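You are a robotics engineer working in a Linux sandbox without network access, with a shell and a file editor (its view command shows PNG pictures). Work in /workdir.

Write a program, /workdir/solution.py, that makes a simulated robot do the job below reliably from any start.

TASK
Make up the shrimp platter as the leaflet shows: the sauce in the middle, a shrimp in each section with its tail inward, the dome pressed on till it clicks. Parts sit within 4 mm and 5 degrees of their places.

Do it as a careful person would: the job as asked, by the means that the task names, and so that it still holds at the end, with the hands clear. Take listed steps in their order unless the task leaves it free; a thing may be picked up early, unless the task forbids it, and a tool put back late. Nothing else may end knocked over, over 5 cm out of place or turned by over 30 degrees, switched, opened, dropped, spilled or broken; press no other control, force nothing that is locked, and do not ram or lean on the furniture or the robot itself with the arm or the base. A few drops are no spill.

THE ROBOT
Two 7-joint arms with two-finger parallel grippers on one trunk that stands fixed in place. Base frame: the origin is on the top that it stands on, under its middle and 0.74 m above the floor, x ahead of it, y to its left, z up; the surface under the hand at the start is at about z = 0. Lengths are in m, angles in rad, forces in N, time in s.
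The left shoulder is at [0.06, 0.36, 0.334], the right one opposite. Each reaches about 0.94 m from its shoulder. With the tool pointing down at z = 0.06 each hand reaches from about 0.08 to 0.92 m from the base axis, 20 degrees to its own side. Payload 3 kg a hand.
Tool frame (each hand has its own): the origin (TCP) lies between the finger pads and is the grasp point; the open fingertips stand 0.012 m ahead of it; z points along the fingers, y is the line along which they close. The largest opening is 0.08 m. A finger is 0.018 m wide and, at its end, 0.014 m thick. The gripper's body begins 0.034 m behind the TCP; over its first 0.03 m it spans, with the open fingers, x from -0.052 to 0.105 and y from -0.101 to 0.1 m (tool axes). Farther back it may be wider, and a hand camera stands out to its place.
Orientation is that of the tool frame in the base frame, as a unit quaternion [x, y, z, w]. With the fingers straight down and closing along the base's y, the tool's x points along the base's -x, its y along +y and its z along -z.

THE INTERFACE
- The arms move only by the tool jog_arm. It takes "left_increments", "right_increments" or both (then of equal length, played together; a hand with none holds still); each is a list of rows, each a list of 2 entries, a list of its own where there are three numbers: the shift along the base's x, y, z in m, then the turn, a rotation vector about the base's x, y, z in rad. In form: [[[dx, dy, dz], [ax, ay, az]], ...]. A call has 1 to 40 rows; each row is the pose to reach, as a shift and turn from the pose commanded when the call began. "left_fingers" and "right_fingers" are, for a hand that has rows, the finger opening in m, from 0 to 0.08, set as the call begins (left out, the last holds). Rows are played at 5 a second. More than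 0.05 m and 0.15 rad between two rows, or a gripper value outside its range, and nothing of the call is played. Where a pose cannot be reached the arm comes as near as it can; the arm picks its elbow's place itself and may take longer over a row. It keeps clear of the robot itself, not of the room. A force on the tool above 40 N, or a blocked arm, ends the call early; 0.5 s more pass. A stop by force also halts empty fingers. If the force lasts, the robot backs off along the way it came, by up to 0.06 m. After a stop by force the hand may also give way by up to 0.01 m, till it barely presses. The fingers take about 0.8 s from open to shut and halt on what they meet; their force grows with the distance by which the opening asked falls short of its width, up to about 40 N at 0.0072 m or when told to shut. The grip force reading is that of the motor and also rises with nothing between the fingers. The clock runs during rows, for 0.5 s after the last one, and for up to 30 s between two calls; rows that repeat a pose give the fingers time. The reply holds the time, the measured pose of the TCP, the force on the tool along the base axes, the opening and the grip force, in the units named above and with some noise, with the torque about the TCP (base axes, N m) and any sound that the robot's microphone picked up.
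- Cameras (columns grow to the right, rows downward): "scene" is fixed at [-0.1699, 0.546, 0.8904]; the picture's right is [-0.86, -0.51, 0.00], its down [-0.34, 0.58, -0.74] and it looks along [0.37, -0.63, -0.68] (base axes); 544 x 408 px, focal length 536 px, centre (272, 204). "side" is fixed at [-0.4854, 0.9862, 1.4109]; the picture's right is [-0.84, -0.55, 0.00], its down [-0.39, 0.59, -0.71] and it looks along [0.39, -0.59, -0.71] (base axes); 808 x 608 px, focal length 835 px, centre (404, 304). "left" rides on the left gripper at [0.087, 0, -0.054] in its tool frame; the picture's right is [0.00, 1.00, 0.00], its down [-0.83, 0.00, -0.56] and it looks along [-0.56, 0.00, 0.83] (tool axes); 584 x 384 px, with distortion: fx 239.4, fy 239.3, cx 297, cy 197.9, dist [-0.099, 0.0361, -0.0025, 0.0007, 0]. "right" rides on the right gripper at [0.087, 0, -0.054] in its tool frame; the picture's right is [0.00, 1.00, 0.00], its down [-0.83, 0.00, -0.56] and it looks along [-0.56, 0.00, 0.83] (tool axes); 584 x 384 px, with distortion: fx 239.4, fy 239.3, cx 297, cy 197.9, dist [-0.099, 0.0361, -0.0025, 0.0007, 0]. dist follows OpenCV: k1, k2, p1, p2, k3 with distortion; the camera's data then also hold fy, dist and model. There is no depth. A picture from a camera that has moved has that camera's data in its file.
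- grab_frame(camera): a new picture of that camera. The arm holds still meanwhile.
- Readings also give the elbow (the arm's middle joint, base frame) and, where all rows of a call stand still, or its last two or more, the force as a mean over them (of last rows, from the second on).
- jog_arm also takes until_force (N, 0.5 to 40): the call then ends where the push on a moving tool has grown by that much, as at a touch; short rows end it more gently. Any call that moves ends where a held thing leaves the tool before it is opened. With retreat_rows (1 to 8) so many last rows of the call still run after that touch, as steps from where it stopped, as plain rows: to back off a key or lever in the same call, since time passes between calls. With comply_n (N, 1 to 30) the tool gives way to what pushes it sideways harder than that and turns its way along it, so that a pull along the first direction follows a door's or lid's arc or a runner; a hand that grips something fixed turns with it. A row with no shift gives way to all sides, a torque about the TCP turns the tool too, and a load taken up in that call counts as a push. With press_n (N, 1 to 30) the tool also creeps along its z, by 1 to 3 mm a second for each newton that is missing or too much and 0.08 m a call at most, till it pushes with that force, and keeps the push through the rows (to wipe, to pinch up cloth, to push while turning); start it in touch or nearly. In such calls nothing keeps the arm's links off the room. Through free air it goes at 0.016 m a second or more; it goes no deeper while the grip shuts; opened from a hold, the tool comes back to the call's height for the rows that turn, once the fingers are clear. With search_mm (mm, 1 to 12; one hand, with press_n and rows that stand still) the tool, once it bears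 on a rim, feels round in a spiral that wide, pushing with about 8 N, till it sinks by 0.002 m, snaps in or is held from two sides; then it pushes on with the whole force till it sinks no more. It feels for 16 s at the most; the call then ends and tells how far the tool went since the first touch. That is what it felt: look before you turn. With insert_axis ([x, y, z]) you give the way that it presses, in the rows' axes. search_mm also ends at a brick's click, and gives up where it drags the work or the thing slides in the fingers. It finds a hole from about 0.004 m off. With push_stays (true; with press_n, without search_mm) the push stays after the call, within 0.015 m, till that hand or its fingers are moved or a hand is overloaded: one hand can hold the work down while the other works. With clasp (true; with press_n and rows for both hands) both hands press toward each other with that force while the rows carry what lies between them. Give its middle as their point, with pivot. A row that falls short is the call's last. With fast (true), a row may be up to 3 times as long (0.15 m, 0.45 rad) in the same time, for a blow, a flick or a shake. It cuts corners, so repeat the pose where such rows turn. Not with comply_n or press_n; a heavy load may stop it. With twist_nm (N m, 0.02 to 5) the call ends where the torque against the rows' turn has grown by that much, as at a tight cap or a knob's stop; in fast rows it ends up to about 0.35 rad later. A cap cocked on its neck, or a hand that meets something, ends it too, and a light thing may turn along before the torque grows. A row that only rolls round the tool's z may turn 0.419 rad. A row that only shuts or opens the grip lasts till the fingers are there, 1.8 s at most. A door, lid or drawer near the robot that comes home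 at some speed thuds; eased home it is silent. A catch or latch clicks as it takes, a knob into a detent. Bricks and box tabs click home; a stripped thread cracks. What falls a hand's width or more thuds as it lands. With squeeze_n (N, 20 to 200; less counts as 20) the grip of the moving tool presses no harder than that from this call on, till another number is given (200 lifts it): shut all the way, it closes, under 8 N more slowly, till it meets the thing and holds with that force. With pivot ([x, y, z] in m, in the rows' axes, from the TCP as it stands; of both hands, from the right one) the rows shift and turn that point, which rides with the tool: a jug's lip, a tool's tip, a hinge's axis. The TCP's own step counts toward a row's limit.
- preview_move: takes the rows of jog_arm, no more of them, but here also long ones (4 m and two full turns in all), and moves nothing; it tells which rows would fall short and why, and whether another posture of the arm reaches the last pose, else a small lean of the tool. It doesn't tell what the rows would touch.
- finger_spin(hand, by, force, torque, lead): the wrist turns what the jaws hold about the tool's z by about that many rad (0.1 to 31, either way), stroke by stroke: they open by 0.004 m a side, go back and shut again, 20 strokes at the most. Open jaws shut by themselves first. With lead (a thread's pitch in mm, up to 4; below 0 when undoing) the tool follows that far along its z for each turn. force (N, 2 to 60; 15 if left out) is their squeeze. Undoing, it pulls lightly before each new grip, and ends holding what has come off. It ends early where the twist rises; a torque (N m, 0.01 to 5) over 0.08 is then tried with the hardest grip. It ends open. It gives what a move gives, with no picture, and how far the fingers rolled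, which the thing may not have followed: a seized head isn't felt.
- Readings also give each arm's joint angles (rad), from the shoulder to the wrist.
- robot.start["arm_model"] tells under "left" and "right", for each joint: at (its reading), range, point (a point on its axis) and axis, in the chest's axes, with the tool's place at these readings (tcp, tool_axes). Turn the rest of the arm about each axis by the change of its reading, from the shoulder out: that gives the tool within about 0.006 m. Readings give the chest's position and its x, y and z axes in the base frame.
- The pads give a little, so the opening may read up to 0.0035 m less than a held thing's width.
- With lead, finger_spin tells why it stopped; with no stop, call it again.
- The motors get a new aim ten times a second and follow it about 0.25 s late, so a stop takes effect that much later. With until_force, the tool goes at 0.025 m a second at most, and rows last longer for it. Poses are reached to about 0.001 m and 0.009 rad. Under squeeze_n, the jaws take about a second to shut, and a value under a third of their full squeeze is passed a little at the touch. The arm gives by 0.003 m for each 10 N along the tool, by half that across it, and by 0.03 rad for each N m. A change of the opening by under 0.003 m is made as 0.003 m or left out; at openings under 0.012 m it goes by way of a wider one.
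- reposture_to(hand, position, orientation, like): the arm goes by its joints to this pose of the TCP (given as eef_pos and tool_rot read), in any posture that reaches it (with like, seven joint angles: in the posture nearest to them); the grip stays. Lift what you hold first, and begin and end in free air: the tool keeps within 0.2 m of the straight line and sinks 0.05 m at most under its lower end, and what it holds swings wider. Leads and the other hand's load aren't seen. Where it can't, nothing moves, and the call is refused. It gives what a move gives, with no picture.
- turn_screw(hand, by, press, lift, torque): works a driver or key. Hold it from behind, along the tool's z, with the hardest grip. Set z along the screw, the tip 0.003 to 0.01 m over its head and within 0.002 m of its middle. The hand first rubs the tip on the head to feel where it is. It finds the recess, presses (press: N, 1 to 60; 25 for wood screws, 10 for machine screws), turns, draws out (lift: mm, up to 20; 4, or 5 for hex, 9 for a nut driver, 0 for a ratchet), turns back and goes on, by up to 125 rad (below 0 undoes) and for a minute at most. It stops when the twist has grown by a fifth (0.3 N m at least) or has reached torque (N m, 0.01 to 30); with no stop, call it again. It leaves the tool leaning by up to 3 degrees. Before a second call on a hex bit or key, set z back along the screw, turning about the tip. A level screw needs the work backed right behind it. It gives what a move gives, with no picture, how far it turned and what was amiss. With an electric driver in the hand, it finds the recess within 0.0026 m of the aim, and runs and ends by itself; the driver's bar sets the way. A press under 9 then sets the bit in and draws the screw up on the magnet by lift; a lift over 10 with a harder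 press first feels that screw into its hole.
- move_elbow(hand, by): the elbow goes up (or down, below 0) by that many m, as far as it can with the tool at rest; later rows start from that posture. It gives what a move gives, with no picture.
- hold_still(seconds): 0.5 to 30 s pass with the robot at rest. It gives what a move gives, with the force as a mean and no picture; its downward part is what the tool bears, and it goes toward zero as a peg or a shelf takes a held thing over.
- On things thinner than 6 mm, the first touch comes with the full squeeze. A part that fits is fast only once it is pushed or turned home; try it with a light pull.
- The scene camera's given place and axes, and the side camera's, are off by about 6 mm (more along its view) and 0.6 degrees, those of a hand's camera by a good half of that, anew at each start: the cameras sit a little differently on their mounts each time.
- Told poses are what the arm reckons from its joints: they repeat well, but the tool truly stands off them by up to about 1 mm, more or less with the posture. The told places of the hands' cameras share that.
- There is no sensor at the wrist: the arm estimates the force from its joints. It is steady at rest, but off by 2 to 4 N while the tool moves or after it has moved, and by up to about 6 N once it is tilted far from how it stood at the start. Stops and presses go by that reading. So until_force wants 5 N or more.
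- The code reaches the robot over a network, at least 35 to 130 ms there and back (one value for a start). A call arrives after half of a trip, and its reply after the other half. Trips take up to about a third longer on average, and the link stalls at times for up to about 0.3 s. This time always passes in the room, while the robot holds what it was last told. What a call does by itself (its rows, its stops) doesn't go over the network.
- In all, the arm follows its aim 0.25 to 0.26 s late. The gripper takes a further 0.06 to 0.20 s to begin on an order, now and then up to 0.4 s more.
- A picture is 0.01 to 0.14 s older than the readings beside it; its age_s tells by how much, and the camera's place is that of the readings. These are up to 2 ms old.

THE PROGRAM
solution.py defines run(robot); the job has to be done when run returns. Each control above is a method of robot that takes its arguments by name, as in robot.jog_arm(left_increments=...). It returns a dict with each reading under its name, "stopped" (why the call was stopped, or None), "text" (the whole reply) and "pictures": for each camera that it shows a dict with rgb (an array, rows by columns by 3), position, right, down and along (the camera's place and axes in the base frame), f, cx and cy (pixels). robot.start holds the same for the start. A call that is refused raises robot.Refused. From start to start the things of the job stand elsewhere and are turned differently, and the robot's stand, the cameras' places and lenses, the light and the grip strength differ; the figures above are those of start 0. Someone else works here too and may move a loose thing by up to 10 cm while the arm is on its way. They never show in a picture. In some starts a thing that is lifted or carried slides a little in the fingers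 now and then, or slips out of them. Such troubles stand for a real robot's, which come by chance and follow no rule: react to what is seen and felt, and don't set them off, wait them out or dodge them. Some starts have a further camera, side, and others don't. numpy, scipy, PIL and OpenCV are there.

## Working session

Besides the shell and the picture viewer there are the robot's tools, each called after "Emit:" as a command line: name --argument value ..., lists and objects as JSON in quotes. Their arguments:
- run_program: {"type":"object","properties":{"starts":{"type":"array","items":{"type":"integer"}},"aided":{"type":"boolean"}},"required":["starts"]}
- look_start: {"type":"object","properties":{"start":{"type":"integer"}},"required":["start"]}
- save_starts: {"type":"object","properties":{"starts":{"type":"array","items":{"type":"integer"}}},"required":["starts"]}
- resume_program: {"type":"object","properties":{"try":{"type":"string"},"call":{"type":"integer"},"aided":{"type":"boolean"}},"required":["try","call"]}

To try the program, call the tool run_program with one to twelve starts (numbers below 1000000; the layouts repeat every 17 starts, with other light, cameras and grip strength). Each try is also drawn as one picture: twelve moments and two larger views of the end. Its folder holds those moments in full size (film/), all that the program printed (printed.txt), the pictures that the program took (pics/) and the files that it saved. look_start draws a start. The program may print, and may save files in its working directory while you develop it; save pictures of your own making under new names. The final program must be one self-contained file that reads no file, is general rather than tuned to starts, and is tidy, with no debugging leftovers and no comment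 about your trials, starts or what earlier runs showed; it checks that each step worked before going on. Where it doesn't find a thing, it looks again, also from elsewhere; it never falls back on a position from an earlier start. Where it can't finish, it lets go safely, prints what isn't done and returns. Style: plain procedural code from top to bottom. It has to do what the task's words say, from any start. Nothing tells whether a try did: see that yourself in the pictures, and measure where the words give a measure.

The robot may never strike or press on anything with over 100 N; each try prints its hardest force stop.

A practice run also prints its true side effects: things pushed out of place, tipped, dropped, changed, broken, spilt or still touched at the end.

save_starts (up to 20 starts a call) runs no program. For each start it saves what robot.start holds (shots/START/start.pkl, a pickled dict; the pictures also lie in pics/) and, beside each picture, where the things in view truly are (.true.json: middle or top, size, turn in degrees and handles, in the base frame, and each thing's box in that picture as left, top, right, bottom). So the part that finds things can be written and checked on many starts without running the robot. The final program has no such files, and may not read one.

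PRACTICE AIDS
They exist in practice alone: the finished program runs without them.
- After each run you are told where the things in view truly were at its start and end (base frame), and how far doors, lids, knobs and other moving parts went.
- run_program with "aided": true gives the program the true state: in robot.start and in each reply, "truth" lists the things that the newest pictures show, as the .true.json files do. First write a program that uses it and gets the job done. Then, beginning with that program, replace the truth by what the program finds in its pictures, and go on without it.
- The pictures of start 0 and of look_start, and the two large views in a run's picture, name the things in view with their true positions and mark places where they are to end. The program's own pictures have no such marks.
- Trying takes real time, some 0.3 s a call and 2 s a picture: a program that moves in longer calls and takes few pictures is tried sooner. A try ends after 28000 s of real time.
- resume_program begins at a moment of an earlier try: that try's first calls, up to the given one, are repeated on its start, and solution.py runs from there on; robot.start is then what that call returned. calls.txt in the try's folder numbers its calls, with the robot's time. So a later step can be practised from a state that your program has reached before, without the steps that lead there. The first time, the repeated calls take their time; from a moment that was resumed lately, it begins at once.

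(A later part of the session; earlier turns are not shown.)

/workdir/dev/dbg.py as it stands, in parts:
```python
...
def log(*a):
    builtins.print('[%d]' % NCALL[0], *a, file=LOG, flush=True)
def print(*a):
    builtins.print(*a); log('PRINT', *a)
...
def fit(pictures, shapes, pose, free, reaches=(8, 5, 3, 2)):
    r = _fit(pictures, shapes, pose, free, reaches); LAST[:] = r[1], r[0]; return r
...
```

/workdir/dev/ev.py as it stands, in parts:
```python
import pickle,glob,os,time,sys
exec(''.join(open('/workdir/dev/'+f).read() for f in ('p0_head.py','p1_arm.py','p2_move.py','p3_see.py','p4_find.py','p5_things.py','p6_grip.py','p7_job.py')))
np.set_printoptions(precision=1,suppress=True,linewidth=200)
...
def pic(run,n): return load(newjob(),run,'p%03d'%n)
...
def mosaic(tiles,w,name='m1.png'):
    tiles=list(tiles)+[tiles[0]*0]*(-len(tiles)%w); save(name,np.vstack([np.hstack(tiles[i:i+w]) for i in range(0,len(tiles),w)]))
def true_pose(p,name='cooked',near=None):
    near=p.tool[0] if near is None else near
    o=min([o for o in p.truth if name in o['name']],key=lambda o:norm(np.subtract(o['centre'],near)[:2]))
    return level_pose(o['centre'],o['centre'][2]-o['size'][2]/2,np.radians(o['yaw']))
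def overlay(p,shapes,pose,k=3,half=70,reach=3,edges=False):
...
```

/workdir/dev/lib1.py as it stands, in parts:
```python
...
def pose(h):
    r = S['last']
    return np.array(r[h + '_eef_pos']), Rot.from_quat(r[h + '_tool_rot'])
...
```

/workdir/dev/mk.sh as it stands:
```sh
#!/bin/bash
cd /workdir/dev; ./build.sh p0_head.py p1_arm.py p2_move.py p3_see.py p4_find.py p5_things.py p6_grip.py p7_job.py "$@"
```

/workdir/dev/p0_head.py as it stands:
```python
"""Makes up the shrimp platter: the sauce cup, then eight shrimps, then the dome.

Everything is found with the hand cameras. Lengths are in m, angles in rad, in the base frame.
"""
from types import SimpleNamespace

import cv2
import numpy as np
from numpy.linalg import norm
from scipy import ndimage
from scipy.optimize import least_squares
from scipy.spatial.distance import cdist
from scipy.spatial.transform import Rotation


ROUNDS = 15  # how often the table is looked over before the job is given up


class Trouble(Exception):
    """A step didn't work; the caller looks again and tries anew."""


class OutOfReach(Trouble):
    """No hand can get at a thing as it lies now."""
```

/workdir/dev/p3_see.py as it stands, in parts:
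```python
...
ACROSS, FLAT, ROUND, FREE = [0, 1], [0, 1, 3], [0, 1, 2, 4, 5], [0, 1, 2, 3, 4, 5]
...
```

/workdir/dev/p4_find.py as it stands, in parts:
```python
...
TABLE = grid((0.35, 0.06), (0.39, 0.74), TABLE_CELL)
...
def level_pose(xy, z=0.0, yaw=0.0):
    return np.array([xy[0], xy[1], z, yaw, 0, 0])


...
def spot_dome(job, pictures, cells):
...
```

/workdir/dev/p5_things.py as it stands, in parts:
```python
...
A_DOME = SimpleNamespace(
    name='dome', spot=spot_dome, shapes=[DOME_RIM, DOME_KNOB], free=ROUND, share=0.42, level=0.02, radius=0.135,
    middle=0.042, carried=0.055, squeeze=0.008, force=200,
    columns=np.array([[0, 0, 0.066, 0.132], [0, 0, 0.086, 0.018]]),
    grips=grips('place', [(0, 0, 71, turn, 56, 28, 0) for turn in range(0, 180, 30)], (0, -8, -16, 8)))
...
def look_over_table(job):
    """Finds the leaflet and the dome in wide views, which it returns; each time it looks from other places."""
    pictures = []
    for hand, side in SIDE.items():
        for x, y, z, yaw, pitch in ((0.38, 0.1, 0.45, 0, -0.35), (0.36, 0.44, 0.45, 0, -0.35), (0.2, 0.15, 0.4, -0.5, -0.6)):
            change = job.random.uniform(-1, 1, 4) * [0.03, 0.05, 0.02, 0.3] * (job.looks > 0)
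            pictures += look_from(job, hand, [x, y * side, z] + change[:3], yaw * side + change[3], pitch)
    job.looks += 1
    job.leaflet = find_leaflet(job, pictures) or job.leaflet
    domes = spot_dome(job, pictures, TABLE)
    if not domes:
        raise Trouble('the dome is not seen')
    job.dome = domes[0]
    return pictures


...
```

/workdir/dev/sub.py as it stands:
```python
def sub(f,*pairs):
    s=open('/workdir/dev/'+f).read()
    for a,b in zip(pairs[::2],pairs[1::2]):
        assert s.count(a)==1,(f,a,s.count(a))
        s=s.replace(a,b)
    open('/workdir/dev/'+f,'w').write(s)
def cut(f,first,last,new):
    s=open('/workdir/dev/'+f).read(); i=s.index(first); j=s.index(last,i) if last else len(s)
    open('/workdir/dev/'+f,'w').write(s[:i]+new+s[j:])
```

```bash
cd /workdir/dev; W=220 ./lg 027_start9 1271 1500 | grep -v "PP" | tail -42 | cut -c1-200
```

```text
[1294] locate shrimpUP pic [176] (0.344 0.001 0.004 y80.3 l13.0) moved 5.8 share 1.00 err [ 3.3 -0.5 -1.1] yaw 0.0 tilt 168 
[1294] CH (0.344 0.001 0.004 y80.3 l13.0) right fetch [-3.5 -7. 7. ] op 30 dir 85 pitch -8 follow 0.00 cost 3.2 rise 3.4 [ 0.7 0.2 0.2 2.6 0. 0.3 -0.5]
[1299] locate shrimpUP pic [177] (0.340 0.000 0.007 y81.8 l9.9) moved 5.6 share 0.95 err [-0.4 -0.5 2.8] yaw 0.0 tilt 168 
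[1299] locate shrimpUP pic [176, 177] (0.340 0.002 0.006 y80.5 l13.1) moved 2.0 share 0.93 
[1302] locate shrimpUP pic [178] (0.340 0.001 0.007 y81.3 l11.1) moved 0.9 share 0.96 err [-0.3 0.1 1.9] yaw 0.0 tilt 168 
[1302] locate shrimpUP pic [176, 177, 178] (0.340 0.002 0.006 y80.9 l12.4) moved 1.0 share 0.91 
[1305] feel 1.0 [1. 0.1 0.2] z 22.4 F [0.3 0.4 2.9]
[1306] fingers 16.5 -> 19.8 22 N
[1312] feel 0.1 [ 0.1 -0.1 -0.1] z 27.8 F [0.1 0. 2.5]
[1313] fingers 30.0 -> 29.7 0 N
[1314] CH (0.340 0.000 0.008 y41.2) left turn [18. 14. 7.] op 31 dir 0 pitch 20 cost 0.5 rise 1.4 [ 0.9 0.2 -0. 2.9 0. -0.3 0. ]
[1316] REF it found no way there [ 0.1 -0.1 -0. 2.2 0. 1. 0. ]
[1322] locate shrimpUP pic [179] (0.343 -0.003 0.004 y36.2 l12.8) moved 6.3 share 1.00 err [ 1.9 -3.5 -0.5] yaw 0.0 tilt 168 
[1322] CH (0.343 -0.003 0.004 y36.2 l12.8) right fetch [-3.5 -7. 7. ] op 30 dir 85 pitch -8 follow 0.00 cost 2.9 rise 3.0 [ 1. 0.2 -0.1 2.6 -0. 0.3 0.4]
[1329] locate shrimpUP pic [180] (0.340 0.000 0.007 y37.4 l10.5) moved 5.6 share 0.97 err [-0.8 0.5 2. ] yaw 0.0 tilt 168 
[1329] locate shrimpUP pic [179, 180] (0.340 -0.000 0.007 y36.6 l13.2) moved 0.6 share 0.90 
[1332] locate shrimpUP pic [181] (0.340 0.000 0.006 y37.2 l11.1) moved 0.8 share 0.94 err [-0.8 0.4 1.6] yaw 0.0 tilt 168 
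[1332] locate shrimpUP pic [179, 180, 181] (0.340 -0.000 0.007 y37.0 l12.3) moved 0.5 share 0.88 
[1335] feel 0.7 [-0.5 0.4 0.2] z 22.4 F [0.5 0. 1.9]
[1336] fingers 16.5 -> 19.8 22 N
[1342] feel 0.9 [-0.1 -0.2 -0.9] z 27.5 F [0.6 0.4 2.5]
[1343] fingers 30.0 -> 29.9 0 N
[1344] CH (0.340 0.000 0.008 y57.4) right turn [18. 14. 7.] op 31 dir 0 pitch 20 cost 0.5 rise 1.4 [ 2. 0.4 -0.8 2.5 -0.1 0.4 1.8]
[1349] locate shrimpUP pic [182] (0.344 -0.001 0.004 y52.7 l13.2) moved 5.7 share 0.99 err [ 1.8 -1. -0.8] yaw 0.0 tilt 168 
[1349] CH (0.344 -0.001 0.004 y52.7 l13.2) right fetch [18. 11. 7.] op 31 dir -15 pitch 0 follow 0.00 cost 6.9 rise 0.0 [ 1. 0.3 -0. 2.5 -0. 0.4 1.9]
[1354] locate shrimpUP pic [183] (0.343 -0.001 0.003 y53.2 l13.1) moved 1.4 share 0.99 err [ 0.8 -1.5 -1.7] yaw 0.0 tilt 168 
[1354] locate shrimpUP pic [182, 183] (0.342 0.000 0.006 y53.5 l14.4) moved 3.3 share 0.96 
[1357] locate shrimpUP pic [184] (0.343 -0.001 0.004 y53.0 l13.1) moved 2.9 share 0.97 err [ 0.6 -1.5 -1.2] yaw 0.0 tilt 168 
[1357] locate shrimpUP pic [182, 183, 184] (0.342 0.000 0.006 y53.4 l14.2) moved 3.0 share 0.94 
[1360] feel 0.4 [ 0. -0.4 0.2] z 24.4 F [ 0.1 -0.6 3.4]
[1361] STOP jog_arm stopped in row 2 (right hand): the held thing left the tool
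[1362] fingers 17.5 -> 17.4 0 N
[1363] fingers 14.4 -> 15.4 8 N
[1364] fingers 11.3 -> 14.5 22 N
[1370] feel 0.5 [0.3 0.1 0.4] z 25.7 F [-0.3 -0.3 2.9]
[1371] fingers 31.0 -> 31.5 0 N
[1372] CH (0.340 0.000 0.008 y86.6) right turn [18. 14. 7.] op 31 dir 0 pitch 20 cost 0.5 rise 1.4 [ 2.1 0.4 -1. 2.6 0. 0.2 1.3]
[1377] locate shrimpUP pic [185] (0.362 -0.002 -0.007 y90.1 l17.9) moved 27.4 share 0.91 err [ 21.5 -1.5 -13.1] yaw 0.0 tilt 168 
[1377] PRINT no hand can get at the shrimp
[1378] PRINT Not done: 1 of the sections lack a shrimp that lies right; the dome is not pressed home
[1378] PRINT VERDICT cup 2.2 z25 0.7/0/0 1.6/-2/0 2.3/2/0 1.2/-2/0 0.7/-2/0 198.7/178/168 1.6/-1/0 1.9/-1/0 dome 346.6 z42
[1378] PRINT calls 1378 pics 186 time 2120 cpu 143
```

```bash
cd /workdir/dev; cat > t.py <<'EOF'
from ev import *
T=[]
for n in (182,184,185):
    p=pic('027_start9',n); T.append(overlay(p,[],true_pose(p),k=4,half=50))
mosaic(T,3)
EOF
python t.py
```

```text
(no output)
```

View /workdir/dev/m1.png

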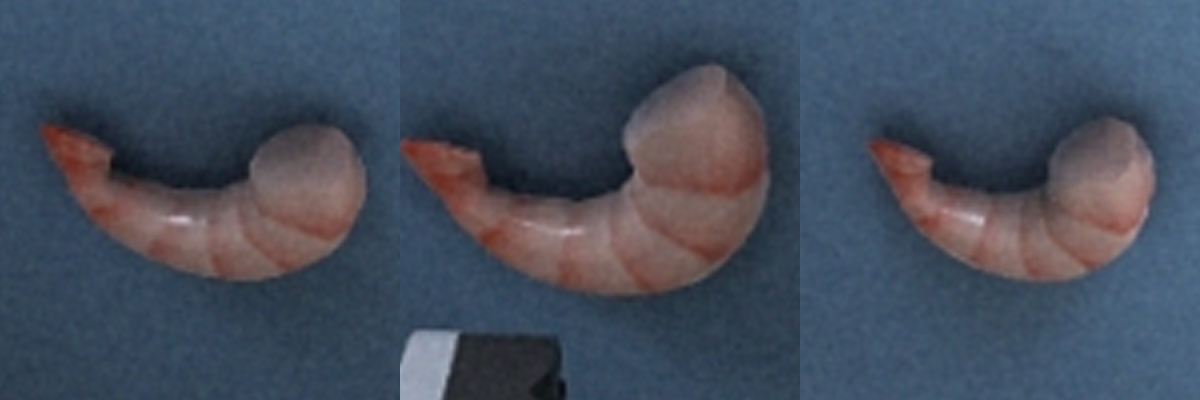

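```bash
cd /workdir/dev && python - <<'EOF'
from sub import *
sub('p5_things.py','''    domes = spot_dome(job, pictures, TABLE)
    if not domes:
''','''    domes = [dome for dome in spot_dome(job, pictures, TABLE)
             if fit(pictures, A_DOME.shapes, dome.pose, ROUND)[1] > 0.48]
    if not domes:
''')
EOF
cat > t.py <<'EOF'
from ev import *
import re
for run in sys.argv[1:]:
    L=open(f'/workdir/runs/{run}/log.txt').read().split('\n')
    for i,l in enumerate(L):
        m=re.search(r'platter pic \[(\d+),',l)
        if m and 'survey' in L[i-1]:
            n=int(m.group(1)); pics=[pic(run,k) for k in range(max(0,n-6),n)]; job=pic(run,n).job
            for p in pics: p.mount=pics[0].job.mount[p.hand]
            d=spot_dome(job,pics,TABLE)[0]; po,s=fit(pics,A_DOME.shapes,d.pose,ROUND)
            print(run,n,d.pose[:3]*1000,po[:3]*1000,'%.2f'%s)
EOF
python t.py 027_start9 027_start3 027_start12 027_start2 027_start7 022_start4 022_start1; ./mk.sh dbg.py
```

```text
027_start9 6 [268. 612.  14.] [268.2 612.9  11.9] 0.88
027_start9 30 [368. 288.  28.] [370.5 295.2   4.1] 0.26
027_start9 41 [272. 614.   0.] [271.7 613.1   5.2] 0.88
027_start9 66 [272. 614.   0.] [272.  613.5   4.6] 0.89
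027_start9 157 [272. 614.   0.] [271.8 613.2   4.5] 0.91
027_start3 6 [358. 514.  14.] [359.3 514.2  10.7] 0.76
027_start3 47 [356. 516.   0.] [355.2 514.9   2.7] 0.86
027_start3 59 [354. 516.   0.] [355.1 515.3   2.1] 0.88
027_start12 6 [306. 446.   0.] [305.7 447.    2.4] 0.77
027_start12 49 [306. 448.   0.] [305.8 449.3  -0.5] 0.82
027_start2 6 [320. 508.   0.] [321.3 507.9   3. ] 0.78
027_start2 41 [316. 508.   0.] [317.1 508.8   0.7] 0.89
027_start7 6 [416. 482.  14.] [413.7 483.1   3.6] 0.70
027_start7 78 [414. 482.   0.] [413.3 483.9   0.5] 0.81
027_start7 92 [414. 482.   0.] [413.3 483.9   0.8] 0.87
022_start4 6 [326. 416.   0.] [325.6 417.5  -1.8] 0.69
022_start4 59 [322. 418.   0.] [322.2 419.1   2.1] 0.87
022_start1 6 [286. 486.   0.] [285.  486.1   3.4] 0.69
022_start1 65 [286. 486.   0.] [285.  486.9   1.5] 0.80
```

Emit:
run_program --starts '[5,8,10,11]' --aided true

```text
start 5: the program ran to its end; ended at 551 s after 394 calls; force stops 0; side effects: none; picture: runs/033_start5/film.png
truly, at the start (base frame, m): blue shrimp platter middle [0.365, 0.148, 0.012], turned -93.0 degrees; cocktail sauce cup middle [0.44, -0.102, 0.026], turned 82.0 degrees; cooked shrimp middle [0.449, -0.325, 0.008], turned 2.0 degrees; cooked shrimp middle [0.258, -0.175, 0.016], turned -113.0 degrees; cooked shrimp middle [0.238, -0.262, 0.016], turned -65.0 degrees; cooked shrimp middle [0.302, -0.052, 0.016], turned -96.0 degrees; cooked shrimp middle [0.344, -0.156, 0.016], turned 11.0 degrees; cooked shrimp middle [0.338, -0.273, 0.016], turned 83.0 degrees; cooked shrimp middle [0.194, -0.069, 0.014], turned -31.0 degrees; cooked shrimp middle [0.451, -0.207, 0.016], turned -18.0 degrees; clear platter dome middle [0.327, 0.444, 0.042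], turned -85.0 degrees; shrimp platter leaflet middle [0.643, -0.197, 0.133], turned -88.0 degrees; chicken piece middle [0.367, -0.36, 0.02], turned -97.0 degrees; chicken piece middle [0.367, -0.421, 0.02], turned -70.0 degrees; celery piece middle [0.306, -0.36, 0.017], turned -75.0 degrees; blue cutting board middle [0.344, -0.159, 0.004], turned -89.0 degrees
truly, at the end (base frame, m): blue shrimp platter middle [0.365, 0.148, 0.012], turned -93.0 degrees; cocktail sauce cup middle [0.365, 0.147, 0.025], turned 82.0 degrees; cooked shrimp middle [0.306, 0.211, 0.015], turned 130.0 degrees; cooked shrimp middle [0.424, 0.085, 0.015], turned -47.0 degrees; cooked shrimp middle [0.367, 0.234, 0.015], turned 87.0 degrees; cooked shrimp middle [0.427, 0.207, 0.015], turned 42.0 degrees; cooked shrimp middle [0.452, 0.146, 0.015], turned -4.0 degrees; cooked shrimp middle [0.301, 0.088, 0.015], turned -136.0 degrees; cooked shrimp middle [0.279, 0.149, 0.015], turned 177.0 degrees; cooked shrimp middle [0.362, 0.061, 0.015], turned -95.0 degrees; clear platter dome middle [0.365, 0.148, 0.056], turned -85.0 degrees; blue cutting board middle [0.344, -0.159, 0.004], turned -89.0 degrees; shrimp platter leaflet middle [0.643, -0.197, 0.133], turned -88.0 degrees
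truly, parts that move: third window sash turns from 0 (shut) to 80 (open) degrees: 0 at the start, 0 to 0 on the way, 0 at the end; small cooker dial turns from 0 (shut) to 180 (open) degrees: 0 at the start, 0 to 0 on the way, 0 at the end
The shrimp platter is made up and its dome has clicked home.
VERDICT  cup 1.0 z25 0.5/-1/0 0.5/1/0 0.9/0/0 1.2/0/0 0.6/-1/0 1.0/2/0 1.7/0/0 0.6/-2/0 dome 0.0 z56
calls 394 pics 61 time 550 cpu 29

start 8: the program ran to its end; ended at 641 s after 448 calls; force stops 0; side effects: none; picture: runs/033_start8/film.png
truly, at the start (base frame, m): blue shrimp platter middle [0.344, 0.277, 0.012], turned -91.0 degrees; cocktail sauce cup middle [0.448, 0.073, 0.026], turned -90.0 degrees; cooked shrimp middle [0.35, -0.046, 0.016], turned -94.0 degrees; cooked shrimp middle [0.505, -0.094, 0.014], turned -1.0 degrees; cooked shrimp middle [0.086, 0.098, 0.008], turned -3.0 degrees; cooked shrimp middle [0.36, 0.075, 0.016], turned -30.0 degrees; cooked shrimp middle [0.166, -0.104, 0.008], turned -138.0 degrees; cooked shrimp middle [0.344, -0.121, 0.016], turned 56.0 degrees; cooked shrimp middle [0.438, -0.013, 0.016], turned -117.0 degrees; cooked shrimp middle [0.473, -0.218, 0.008], turned -96.0 degrees; clear platter dome middle [0.279, 0.595, 0.042], turned 92.0 degrees; shrimp platter leaflet middle [0.642, -0.115, 0.133], turned -90.0 degrees; blue cutting board middle [0.358, -0.01, 0.004], turned -90.0 degrees; chicken piece middle [0.367, -0.21, 0.02], turned -97.0 degrees
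truly, at the end (base frame, m): blue shrimp platter middle [0.344, 0.277, 0.012], turned -91.0 degrees; cocktail sauce cup middle [0.346, 0.277, 0.025], turned 180.0 degrees; cooked shrimp middle [0.431, 0.279, 0.015], turned -2.0 degrees; cooked shrimp middle [0.343, 0.364, 0.015], turned 88.0 degrees; cooked shrimp middle [0.283, 0.339, 0.015], turned 132.0 degrees; cooked shrimp middle [0.285, 0.215, 0.015], turned -136.0 degrees; cooked shrimp middle [0.345, 0.19, 0.015], turned -91.0 degrees; cooked shrimp middle [0.406, 0.34, 0.015], turned 42.0 degrees; cooked shrimp middle [0.407, 0.217, 0.015], turned -47.0 degrees; cooked shrimp middle [0.257, 0.276, 0.015], turned 177.0 degrees; clear platter dome middle [0.344, 0.277, 0.056], turned 92.0 degrees; blue cutting board middle [0.358, -0.01, 0.004], turned -90.0 degrees
The shrimp platter is made up and its dome has clicked home.
VERDICT  cup 2.0 z25 1.5/-1/0 0.6/-1/0 1.2/-2/0 2.0/0/0 0.6/0/0 1.7/-2/0 1.7/-1/0 0.6/-2/0 dome 0.0 z56
calls 448 pics 70 time 641 cpu 30

start 10: the program ran to its end; ended at 896 s after 594 calls; force stops 0; side effects: none; picture: runs/033_start10/film.png
truly, at the start (base frame, m): blue shrimp platter middle [0.368, 0.08, 0.012], turned -90.0 degrees; cocktail sauce cup middle [0.466, -0.125, 0.026], turned -30.0 degrees; cooked shrimp middle [0.495, -0.216, 0.016], turned 66.0 degrees; cooked shrimp middle [0.268, -0.208, 0.016], turned 20.0 degrees; cooked shrimp middle [0.257, -0.344, 0.015], turned 19.0 degrees; cooked shrimp middle [0.095, -0.163, 0.008], turned -53.0 degrees; cooked shrimp middle [0.358, -0.208, 0.016], turned 10.0 degrees; cooked shrimp middle [0.389, -0.325, 0.016], turned -143.0 degrees; cooked shrimp middle [0.174, -0.085, 0.008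], turned -87.0 degrees; cooked shrimp middle [0.476, -0.314, 0.016], turned 164.0 degrees; clear platter dome middle [0.421, 0.39, 0.042], turned 9.0 degrees; shrimp platter leaflet middle [0.642, -0.315, 0.133], turned -90.0 degrees; chicken piece middle [0.367, -0.41, 0.02], turned -97.0 degrees; chicken piece middle [0.367, -0.471, 0.02], turned -71.0 degrees; blue cutting board middle [0.358, -0.21, 0.004], turned -90.0 degrees; celery piece middle [0.306, -0.41, 0.017], turned -75.0 degrees
truly, at the end (base frame, m): blue shrimp platter middle [0.368, 0.08, 0.012], turned -90.0 degrees; cocktail sauce cup middle [0.369, 0.079, 0.025], turned -120.0 degrees; cooked shrimp middle [0.366, 0.166, 0.015], turned 89.0 degrees; cooked shrimp middle [0.454, 0.081, 0.015], turned -1.0 degrees; cooked shrimp middle [0.439, 0.112, 0.021], turned 177.0 degrees; cooked shrimp middle [0.282, 0.076, 0.015], turned -179.0 degrees; cooked shrimp middle [0.431, 0.02, 0.015], turned -44.0 degrees; cooked shrimp middle [0.427, 0.143, 0.015], turned 45.0 degrees; cooked shrimp middle [0.309, 0.016, 0.015], turned -133.0 degrees; cooked shrimp middle [0.37, -0.007, 0.015], turned -90.0 degrees; clear platter dome middle [0.421, 0.39, 0.042], turned 9.0 degrees
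truly, parts that move: third window sash turns from 0 (shut) to 80 (open) degrees: 0 at the start, 0 to 0 on the way, 0 at the end; treat box lid flap turns from 90 (shut) to 0 (open) degrees: 0 at the start, 0 to 0 on the way, 0 at the end; treat box right lid wing turns from 90 (shut) to 0 (open) degrees: 0 at the start, 0 to 0 on the way, 0 at the end; treat box lid turns from 90 (shut) to 0 (open) degrees: 0 at the start, 0 to 0 on the way, 0 at the end; treat box left lid wing turns from 90 (shut) to 0 (open) degrees: 0 at the start, 0 to 0 on the way, 0 at the end
the shrimp has slipped out of the fingers; looking again
only 7 shrimps are seen; looking again
only 7 shrimps are seen; looking again
the shrimp is not where it was seen; looking again
the shrimp is not where it was seen; looking again
Traceback (most recent call last):
  File "solution.py", line 1606, in run
    try: _run(robot)
         ~~~~^^^^^^^
  File "solution.py", line 1484, in run
    print('Not done:', '; '.join(still_to_do(job) + ['the dome is not pressed home']))
                                 ~~~~~~~~~~~^^^^^
  File "solution.py", line 1444, in still_to_do
    + [f'{empty} of the sections lack a shrimp that lies right'] * (empty > 0))
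      ~~~~~~~~~~~~~~~~~~~~~~~~~~~~~~~~~~~~~~~~~~~~~~~~~~~~~~~~~~~^~~~~~~~~~~~~
TypeError: can't multiply sequence by non-int of type 'numpy.bool'

VERDICT  cup 1.4 z25 0.7/-1/0 1.2/-1/0 33.2/132/3 2.1/1/0 0.3/1/0 0.9/0/0 1.6/2/0 0.3/0/0 dome 314.5 z42
calls 594 pics 110 time 896 cpu 79

start 11: the program ran to its end; ended at 622 s after 429 calls; force stops 0; side effects: none; picture: runs/033_start11/film.png
truly, at the start (base frame, m): blue shrimp platter middle [0.408, 0.282, 0.012], turned -97.0 degrees; cocktail sauce cup middle [0.49, 0.078, 0.026], turned -176.0 degrees; cooked shrimp middle [0.24, -0.085, 0.016], turned -80.0 degrees; cooked shrimp middle [0.265, 0.031, 0.016], turned -179.0 degrees; cooked shrimp middle [0.35, -0.15, 0.013], turned -1.0 degrees; cooked shrimp middle [0.38, -0.016, 0.016], turned -43.0 degrees; cooked shrimp middle [0.06, 0.173, 0.008], turned 21.0 degrees; cooked shrimp middle [0.466, -0.022, 0.016], turned 100.0 degrees; cooked shrimp middle [0.432, -0.158, 0.012], turned -103.0 degrees; cooked shrimp middle [0.502, -0.201, 0.008], turned 176.0 degrees; clear platter dome middle [0.348, 0.585, 0.042], turned 91.0 degrees; shrimp platter leaflet middle [0.647, -0.11, 0.133], turned -90.0 degrees; blue cutting board middle [0.358, -0.01, 0.004], turned -90.0 degrees; chicken piece middle [0.367, -0.21, 0.02], turned -97.0 degrees; celery piece middle [0.306, -0.21, 0.017], turned -75.0 degrees; chicken piece middle [0.367, -0.271, 0.02], turned -71.0 degrees
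truly, at the end (base frame, m): blue shrimp platter middle [0.408, 0.282, 0.012], turned -97.0 degrees; cocktail sauce cup middle [0.407, 0.283, 0.025], turned 4.0 degrees; cooked shrimp middle [0.416, 0.369, 0.015], turned 83.0 degrees; cooked shrimp middle [0.475, 0.337, 0.015], turned 38.0 degrees; cooked shrimp middle [0.4, 0.196, 0.015], turned -96.0 degrees; cooked shrimp middle [0.494, 0.274, 0.015], turned -8.0 degrees; cooked shrimp middle [0.352, 0.349, 0.015], turned 129.0 degrees; cooked shrimp middle [0.463, 0.216, 0.015], turned -53.0 degrees; cooked shrimp middle [0.341, 0.226, 0.015], turned -144.0 degrees; cooked shrimp middle [0.322, 0.291, 0.015], turned 175.0 degrees; clear platter dome middle [0.408, 0.282, 0.056], turned 91.0 degrees; blue cutting board middle [0.358, -0.01, 0.004], turned -90.0 degrees
The shrimp platter is made up and its dome has clicked home.
VERDICT  cup 1.4 z25 0.9/0/0 0.1/0/0 0.7/1/0 0.7/-1/0 1.0/1/0 1.1/-1/0 1.0/-2/0 0.5/2/0 dome 0.0 z56
calls 429 pics 64 time 622 cpu 27
```

```bash
cd /workdir/dev; W=200 ./lg 033_start10 380 600 | grep -v "PP \[[0-9]*\] " | awk 'NR<60' | cut -c1-170; cat > t.py <<'EOF'
from ev import *
T=[]
for n in range(105,110):
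    p=pic('033_start10',n); T.append(overlay(p,[],level_pose([0.43,0.105],0.01),k=3,half=65))
mosaic(T,3)
EOF
python t.py
```

```text
[387] feel 0.9 [-0.6 -0.7 0.2] z 25.8 F [ 1.6 0.8 -1.9]
[388] fingers 26.0 -> 26.3 0 N
[391] LS [62] (0.282 0.075 0.007 y-178.9) moved 3.4 share 0.74 err [ 0.6 -0.4 0. ] yaw 0.1 REL [-1.1 1.6] 1.1
[416] PP [63, 64, 65, 66, 67, 68] (0.368 0.079 0.000 y0.0) [0.1 0. ] share 1.00
[416] locate sauce cup pic [63, 64, 65, 66, 67, 68] (0.369 0.078 0.007 y0.0) moved 0.1 share 0.98 REL [ 0.9 -1.2] 0.0
[416] LS [63, 64, 65, 66, 67, 68] (0.370 -0.007 0.007 y-90.2) moved 0.1 share 0.97 REL [ 0.4 -0.2] -0.2
[416] LS [63, 64, 65, 66, 67, 68] (0.430 0.019 0.007 y-44.3) moved 0.1 share 0.95 REL [-0.1 -0.2] 0.7
[416] LS [63, 64, 65, 66, 67, 68] (0.282 0.075 0.007 y-179.6) moved 0.3 share 0.97 REL [-1.1 1.4] 0.4
[416] LS [63, 64, 65, 66, 67, 68] (0.366 0.164 0.007 y88.7) moved 0.1 share 0.97 REL [-1. -0.5] -1.3
[416] LS [63, 64, 65, 66, 67, 68] (0.309 0.016 0.007 y-133.4) moved 0.4 share 0.96 REL [-0.1 0.9] 1.6
[416] LS [63, 64, 65, 66, 67, 68] (0.427 0.142 0.007 y44.2) moved 0.2 share 0.75 REL [-0.2 0.8] -0.8
[416] LS [63, 64, 65, 66, 67, 68] (0.454 0.080 0.007 y-0.8) moved 0.0 share 0.78 REL [-0.4 -0.6] -0.8
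[416] PRINT only 7 shrimps are seen
[442] survey
[468] PP [75, 76, 77, 78, 79, 80] (0.368 0.079 0.000 y0.0) [-0. 0.] share 1.00
[468] locate sauce cup pic [75, 76, 77, 78, 79, 80] (0.369 0.077 0.007 y0.0) moved 1.4 share 0.98 REL [ 0.9 -1.3] 0.0
[468] LS [75, 76, 77, 78, 79, 80] (0.370 -0.007 0.007 y-90.3) moved 2.0 share 0.96 REL [ 0.5 -0.1] -0.3
[468] LS [75, 76, 77, 78, 79, 80] (0.309 0.015 0.007 y-133.4) moved 2.2 share 0.96 REL [-0. 1.] 1.6
[468] LS [75, 76, 77, 78, 79, 80] (0.430 0.019 0.007 y-44.2) moved 2.2 share 0.97 REL [-0.1 -0.2] 0.8
[468] LS [75, 76, 77, 78, 79, 80] (0.366 0.164 0.007 y88.6) moved 2.2 share 0.95 REL [-1. -0.5] -1.4
[468] LS [75, 76, 77, 78, 79, 80] (0.282 0.075 0.007 y-179.7) moved 2.7 share 0.96 REL [-1.1 1.4] 0.3
[468] LS [75, 76, 77, 78, 79, 80] (0.427 0.142 0.007 y43.6) moved 4.3 share 0.73 REL [-0.1 0.9] -1.4
[468] LS [75, 76, 77, 78, 79, 80] (0.454 0.080 0.007 y-0.9) moved 2.5 share 0.82 REL [-0.4 -0.6] -0.9
[468] found 7 upturned 0 platter (0.368 0.079 0.000 y0.0) board [ 358. -211.] [254. 276.] mount [-0.9 0.8 2.4 2.2 -5.8 3.4] [-1.4 -1.1 4.3 0.2 1. 8.5]
[468] PRINT only 7 shrimps are seen
[489] survey
[514] PP [87, 88, 89, 90, 91, 92] (0.368 0.079 0.000 y0.0) [0. 0.1] share 1.00
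[514] locate sauce cup pic [87, 88, 89, 90, 91, 92] (0.368 0.078 0.007 y0.0) moved 1.5 share 0.99 REL [ 0.9 -1.2] 0.0
[514] LS [87, 88, 89, 90, 91, 92] (0.369 -0.007 0.007 y-90.2) moved 2.0 share 0.97 REL [ 0.4 -0.1] -0.2
[514] LS [87, 88, 89, 90, 91, 92] (0.309 0.016 0.007 y-133.3) moved 2.3 share 0.95 REL [-0.1 0.9] 1.7
[514] LS [87, 88, 89, 90, 91, 92] (0.430 0.019 0.007 y-44.2) moved 2.2 share 0.96 REL [-0.1 -0.2] 0.8
[514] LS [87, 88, 89, 90, 91, 92] (0.282 0.075 0.007 y-179.7) moved 2.7 share 0.97 REL [-1.1 1.4] 0.3
[514] LS [87, 88, 89, 90, 91, 92] (0.366 0.164 0.007 y88.6) moved 2.2 share 0.95 REL [-1. -0.5] -1.4
[514] LS [87, 88, 89, 90, 91, 92] (0.427 0.142 0.007 y44.0) moved 4.3 share 0.75 REL [-0.1 0.9] -1.0
[514] LS [87, 88, 89, 90, 91, 92] (0.454 0.080 0.007 y-1.0) moved 2.5 share 0.81 REL [-0.3 -0.6] -1.0
[514] LS [87, 88, 89, 90, 91, 92] (0.439 0.111 0.013 y177.3) moved 8.6 share 0.66 REL [-13. -29.3] 132.3
[514] found 8 upturned 0 platter (0.368 0.079 0.000 y0.0) board [ 358. -210.] [252. 276.] mount [-1. 0.7 2.2 1.8 -5.4 3.8] [-1.3 -1.5 4.2 -0.9 0.5 8.6]
[514] CH (0.439 0.111 0.013 y177.3) left fetch [ 18. -14. 7.] op 31 dir 180 pitch -24 cost 9.6 rise 3.8 [ 1.5 0.4 -0.7 2.4 -0.1 0.8 -0.8]
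[520] LS [93] (0.439 0.112 0.014 y176.6) moved 1.7 share 0.78 err [0.3 0.7 1.4] yaw -0.4 tilt 3 REL [-12.4 -28.7] 131.6
[523] LS [94] (0.439 0.112 0.013 y176.7) moved 1.4 share 0.85 err [0.2 0.4 0. ] yaw -0.3 tilt 3 REL [-12.7 -28.8] 131.7
[523] CH (0.439 0.112 0.013 y176.7) right place op 30 dir -85 pitch 8 cost 25.1 rise 7.3 [ 1.1 0.5 -0.2 2.1 -0. 0.5 0.9]
[530] LS [95] (0.438 0.112 0.013 y177.3) moved 0.7 share 0.65 err [-0.5 0.6 0. ] yaw 0.3 tilt 3 REL [-13. -28.2] 132.3
[533] LS [96] (0.438 0.112 0.013 y177.3) moved 0.0 share 0.59 err [-0.5 0.6 0. ] yaw 0.3 tilt 3 REL [-13. -28.2] 132.3
[533] PRINT the shrimp is not where it was seen
[562] survey
[587] PP [103, 104, 105, 106, 107, 108] (0.368 0.079 0.000 y0.0) [-0. 0.1] share 1.00
[587] locate sauce cup pic [103, 104, 105, 106, 107, 108] (0.368 0.078 0.007 y0.0) moved 1.5 share 0.98 REL [ 0.9 -1.3] 0.0
[587] LS [103, 104, 105, 106, 107, 108] (0.369 -0.007 0.007 y-90.3) moved 2.0 share 0.98 REL [ 0.5 -0.2] -0.3
[587] LS [103, 104, 105, 106, 107, 108] (0.308 0.016 0.007 y-133.4) moved 2.3 share 0.96 REL [0. 0.9] 1.6
[587] LS [103, 104, 105, 106, 107, 108] (0.430 0.019 0.007 y-44.3) moved 2.1 share 0.97 REL [-0. -0.2] 0.7
[587] LS [103, 104, 105, 106, 107, 108] (0.282 0.075 0.007 y-179.7) moved 2.8 share 0.98 REL [-1.1 1.4] 0.3
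[587] LS [103, 104, 105, 106, 107, 108] (0.366 0.164 0.007 y88.6) moved 2.2 share 0.95 REL [-1. -0.5] -1.4
[587] LS [103, 104, 105, 106, 107, 108] (0.427 0.142 0.007 y43.7) moved 4.3 share 0.75 REL [-0.1 0.9] -1.3
[587] LS [103, 104, 105, 106, 107, 108] (0.454 0.080 0.007 y-0.9) moved 2.1 share 0.80 REL [-0.4 -0.7] -0.9
[587] found 8 upturned 1 platter (0.368 0.079 0.000 y0.0) board [ 358. -211.] [254. 276.] mount [-0.8 0.8 2.4 2.4 -5.9 3.8] [-1.5 -1.9 4.2 -1.7 1.2 9.1]
[587] CH (0.184 0.584 0.005 y60.0) left turn [18. 14. 7.] op 31 dir 0 pitch 20 cost 3.7 rise 0.0 [-0.8 -0.1 -0.5 3. 0.8 0.4 -2.5]
[593] locate shrimpUP pic [109] (0.184 0.584 0.005 y60.0) moved 0.0 share 0.24 err [-182. 418. -2.] yaw 0.0 
[593] PRINT the shrimp is not where it was seen
[594] PRINT Traceback (most recent call last):
```

View /workdir/dev/m1.png

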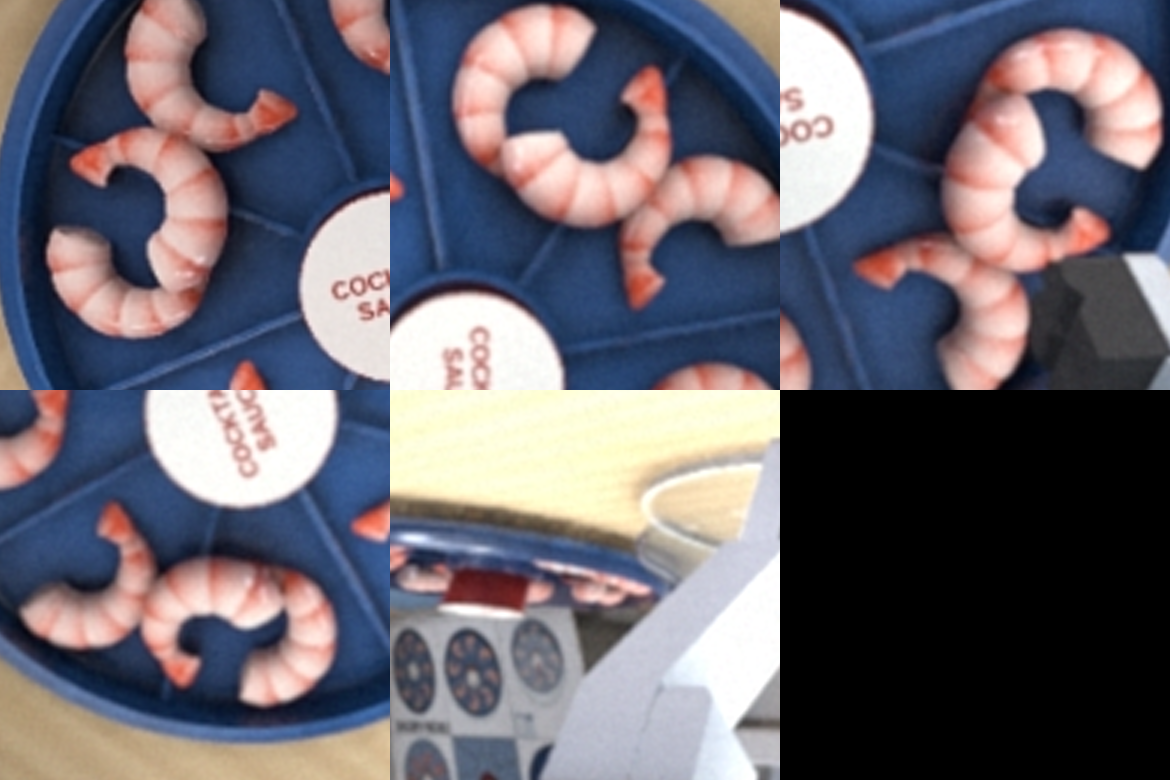

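```bash
cd /workdir/dev; for r in $(ls ../runs | grep -E "^0(1[6-9]|2[0-7]|33)"); do grep -H -B1 "left the tool\|PRINT.*slipped" ../runs/$r/log.txt 2>/dev/null | grep -v "^--" | cut -c9-120 | head -4; done; python -c "import mujoco" 
```

```text
016_start0/log.txt-[130]  fingers 16.5 -> 19.8  18 N
016_start0/log.txt:[131]   STOP jog_arm stopped in row 5 (left hand): the held thing left the tool; the comman [
016_start0/log.txt:[131] PRINT the shrimp has slipped out of the fingers
016_start0/log.txt-[258]   z 25.7
016_start7/log.txt-[237]  fingers 51.5 -> 52.1  0 N
016_start7/log.txt:[238]   STOP jog_arm stopped in row 2 (right hand): the held thing left the tool; the comma [
017_start0/log.txt-[310]  in hand pic 62 shrimp shift [0. 0. 0.] turn 0.0 lean 0.3 share 0.81 gap 19.9 | before 
017_start0/log.txt:[314] PRINT the shrimp has slipped out of the fingers; looking again
018_start0/log.txt-[572]  fingers 20.0 -> 28.9  35 N
018_start0/log.txt:[575]   STOP reposture_to stopped (right hand): the held thing left the tool; the commanded p
018_start0/log.txt:[575] PRINT stopped (right hand): the held thing left the tool; the commanded pose is now the
018_start2/log.txt-[61]  fingers 51.0 -> 55.0  19 N
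018_start2/log.txt:[62]   STOP jog_arm stopped in row 4 (left hand): the held thing left the tool; the commanded
018_start2/log.txt:[62] PRINT the sauce cup has slipped out of the fingers; looking again
018_start2/log.txt-[323]  fingers 16.5 -> 18.4  10 N
019_start3/log.txt-[945]  fingers 14.4 -> 17.7  17 N
019_start3/log.txt:[946]   STOP jog_arm stopped in row 7 (left hand): the held thing left the tool; the commande
019_start3/log.txt:[946] PRINT the shrimp has slipped out of the fingers; looking again
019_start3/log.txt-[1262]  feel 0.6 [ 0.   0.5 -0.4] z 26.8 F [ 2.2  0.1 -0.4]
019_start4/log.txt-[888]  in hand pic 154 shrimp shift 15.2 APPLIED lean 10.2 share 0.97 gap 19.8 | before err [
019_start4/log.txt:[894] PRINT the shrimp has slipped out of the fingers; looking again
019_start4/log.txt:[895]   STOP jog_arm stopped in row 1 (left hand): the held thing left the tool; the commande
019_start4/log.txt-[987]  fingers 47.5 -> 46.0  2 N
019_start6/log.txt-[659]  fingers 46.4 -> 48.4  10 N
019_start6/log.txt:[660]   STOP jog_arm stopped in row 6 (right hand): the held thing left the tool; the command
019_start6/log.txt:[660] PRINT the shrimp has slipped out of the fingers; looking again
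019_start6/log.txt-[1089]  fingers 16.5 -> 19.5  8 N
019_start7/log.txt-[1088]  fingers 44.4 -> 45.0  4 N
019_start7/log.txt:[1089]   STOP jog_arm stopped in row 2 (left hand): the held thing left the tool; the command
019_start7/log.txt-[1103]  fingers 47.5 -> 48.0  0 N
019_start7/log.txt:[1104]   STOP jog_arm stopped in row 2 (left hand): the held thing left the tool; the command
019_start9/log.txt-[824]  fingers 47.5 -> 48.0  3 N
019_start9/log.txt:[825]   STOP jog_arm stopped in row 2 (right hand): the held thing left the tool; the command
019_start9/log.txt-[3510]  fingers 16.5 -> 19.6  12 N
019_start9/log.txt:[3511] PRINT the shrimp has slipped out of the fingers; looking again
022_start4/log.txt-[354]  platter pic [52] (0.3803 0.0844 0.0000 y2.0 l0.0) [0. 0.] share 0.55
022_start4/log.txt:[355]   STOP jog_arm stopped in row 4 (left hand): the held thing left the tool; the commande
022_start4/log.txt:[355] PRINT the shrimp has slipped out of the fingers; looking again
027_start12/log.txt-[290]  fingers 46.4 -> 48.8  11 N
027_start12/log.txt:[291]   STOP jog_arm stopped in row 3 (right hand): the held thing left the tool; the comman
027_start12/log.txt:[291] PRINT the shrimp has slipped out of the fingers; looking again
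027_start2/log.txt-[220]  fingers 16.5 -> 19.2  15 N
027_start2/log.txt:[221]   STOP jog_arm stopped in row 3 (left hand): the held thing left the tool; the commande
027_start2/log.txt:[221] PRINT the shrimp has slipped out of the fingers; looking again
027_start9/log.txt-[139]  fingers 16.5 -> 18.5  15 N
027_start9/log.txt:[141]   STOP reposture_to stopped (left hand): the held thing left the tool; the commanded po
027_start9/log.txt:[141] PRINT stopped (left hand): the held thing left the tool; the commanded pose is now the 
027_start9/log.txt-[1360]  feel 0.4 [ 0.  -0.4  0.2] z 24.4 F [ 0.1 -0.6  3.4]
033_start10/log.txt-[277]  fingers 16.5 -> 19.3  10 N
033_start10/log.txt:[278]   STOP jog_arm stopped in row 3 (left hand): the held thing left the tool; the command
033_start10/log.txt:[278] PRINT the shrimp has slipped out of the fingers; looking again
```

```bash
cd /workdir/dev; W=200 ./lg 033_start10 215 335 | grep -v "PP \[[0-9]*\] " | cut -c1-170 | head -50
```

```text
[216] feel 1.0 [-0.3 -0.6 -0.8] z 23.2 F [-2.1 -0.5 2.5]
[217] fingers 16.5 -> 20.2 12 N
[224] feel 0.3 [ 0.2 -0.2 -0.1] z 24.1 F [-1.1 0.3 -1.8]
[225] fingers 26.0 -> 26.0 0 N
[228] LS [35] (0.367 0.164 0.007 y88.9) moved 1.4 share 0.99 err [ 1. -1.4 0. ] yaw -0.1 REL [-1.1 -1. ] -1.1
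[228] CH (0.478 -0.314 0.005 y170.0) right place op 30 dir -85 pitch 0 cost 0.9 rise 1.5 [ 0.1 0.2 -0. 2.7 0. 0.3 0.2]
[233] LS [36] (0.475 -0.314 0.008 y164.1) moved 3.9 share 0.99 err [-0.4 -0.7 0. ] yaw 0.1 
[236] LS [37] (0.475 -0.314 0.008 y163.9) moved 0.1 share 0.99 err [-0.4 -0.6 0. ] yaw -0.1 
[239] feel 0.5 [-0.3 0.3 -0.2] z 23.7 F [-0.6 0.6 -0.6]
[240] fingers 16.5 -> 20.2 12 N
[252] feel 0.3 [-0. 0.3 -0. ] z 26.2 F [-0.7 -2.7 0.7]
[253] fingers 26.0 -> 26.3 0 N
[256] LS [39] (0.370 -0.007 0.007 y-89.6) moved 3.8 share 0.91 err [ 0.4 -0.8 0. ] yaw 0.4 REL [0.5 0.3] 0.4
[256] CH (0.258 -0.346 0.005 y20.0) left place op 30 dir -85 pitch 0 cost 0.9 rise 1.5 [ 0.8 1. 0.7 1.4 -0.7 1. -1. ]
[265] LS [40] (0.256 -0.341 0.005 y19.5 l19.7) moved 4.4 share 0.97 err [-0.2 -0.5 -1.8] yaw 0.5 tilt 19 
[265] CH (0.256 -0.341 0.005 y19.5 l19.7) left place op 30 dir -85 pitch 16 follow 0.12 cost 2.9 rise 0.0 [ 0.9 1. 0.6 1.2 -0.3 1.1 -1.3]
[270] LS [41] (0.257 -0.341 0.006 y20.0 l19.2) moved 0.9 share 0.94 err [ 0.2 -0.4 -1.1] yaw 1.0 tilt 19 
[270] LS [40, 41] (0.256 -0.341 0.005 y19.8 l19.7) moved 0.6 share 0.93 
[273] LS [42] (0.256 -0.341 0.006 y19.5 l19.2) moved 0.5 share 0.87 err [-0.1 -0.2 -1.2] yaw 0.5 tilt 19 
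[273] LS [40, 41, 42] (0.257 -0.341 0.006 y20.0 l19.5) moved 0.2 share 0.93 
[276] feel 0.7 [ 0.4 -0.2 -0.5] z 23.6 F [-0.4 0.4 -0.2]
[277] fingers 16.5 -> 19.3 10 N
[278] STOP jog_arm stopped in row 3 (left hand): the held thing left the tool
[278] PRINT the shrimp has slipped out of the fingers
[281] STOP jog_arm 'thud, thud' {'left_fingers': 0.08}
[306] survey
[332] PP [49, 50, 51, 52, 53, 54] (0.368 0.079 0.000 y0.0) [0. 0.] share 1.00
[332] locate sauce cup pic [49, 50, 51, 52, 53, 54] (0.369 0.078 0.007 y0.0) moved 1.4 share 0.99 REL [ 0.9 -1.2] 0.0
[332] LS [49, 50, 51, 52, 53, 54] (0.370 -0.007 0.007 y-90.3) moved 2.0 share 0.96 REL [ 0.5 -0.1] -0.3
[332] LS [49, 50, 51, 52, 53, 54] (0.430 0.019 0.007 y-44.2) moved 2.2 share 0.96 REL [-0. -0.1] 0.8
[332] LS [49, 50, 51, 52, 53, 54] (0.366 0.164 0.007 y88.6) moved 2.2 share 0.95 REL [-0.9 -0.5] -1.4
[332] LS [49, 50, 51, 52, 53, 54] (0.427 0.142 0.007 y43.5) moved 4.2 share 0.77 REL [-0.1 0.9] -1.5
[332] LS [49, 50, 51, 52, 53, 54] (0.454 0.080 0.007 y-0.9) moved 2.5 share 0.80 REL [-0.3 -0.7] -0.9
[332] found 7 upturned 0 platter (0.368 0.079 0.000 y0.0) board [ 358. -211.] [254. 276.] mount [-0.7 1.2 2.4 3.1 -6.1 3.7] [-1.5 -1.4 4.2 -0.6 0.9 8.5]
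[332] CH (0.176 -0.086 0.005 y-90.0) left place op 30 dir 95 pitch 0 cost 0.0 rise 0.0 [ 1.3 0.2 0. 2.5 -0. 0.4 -0.2]
```

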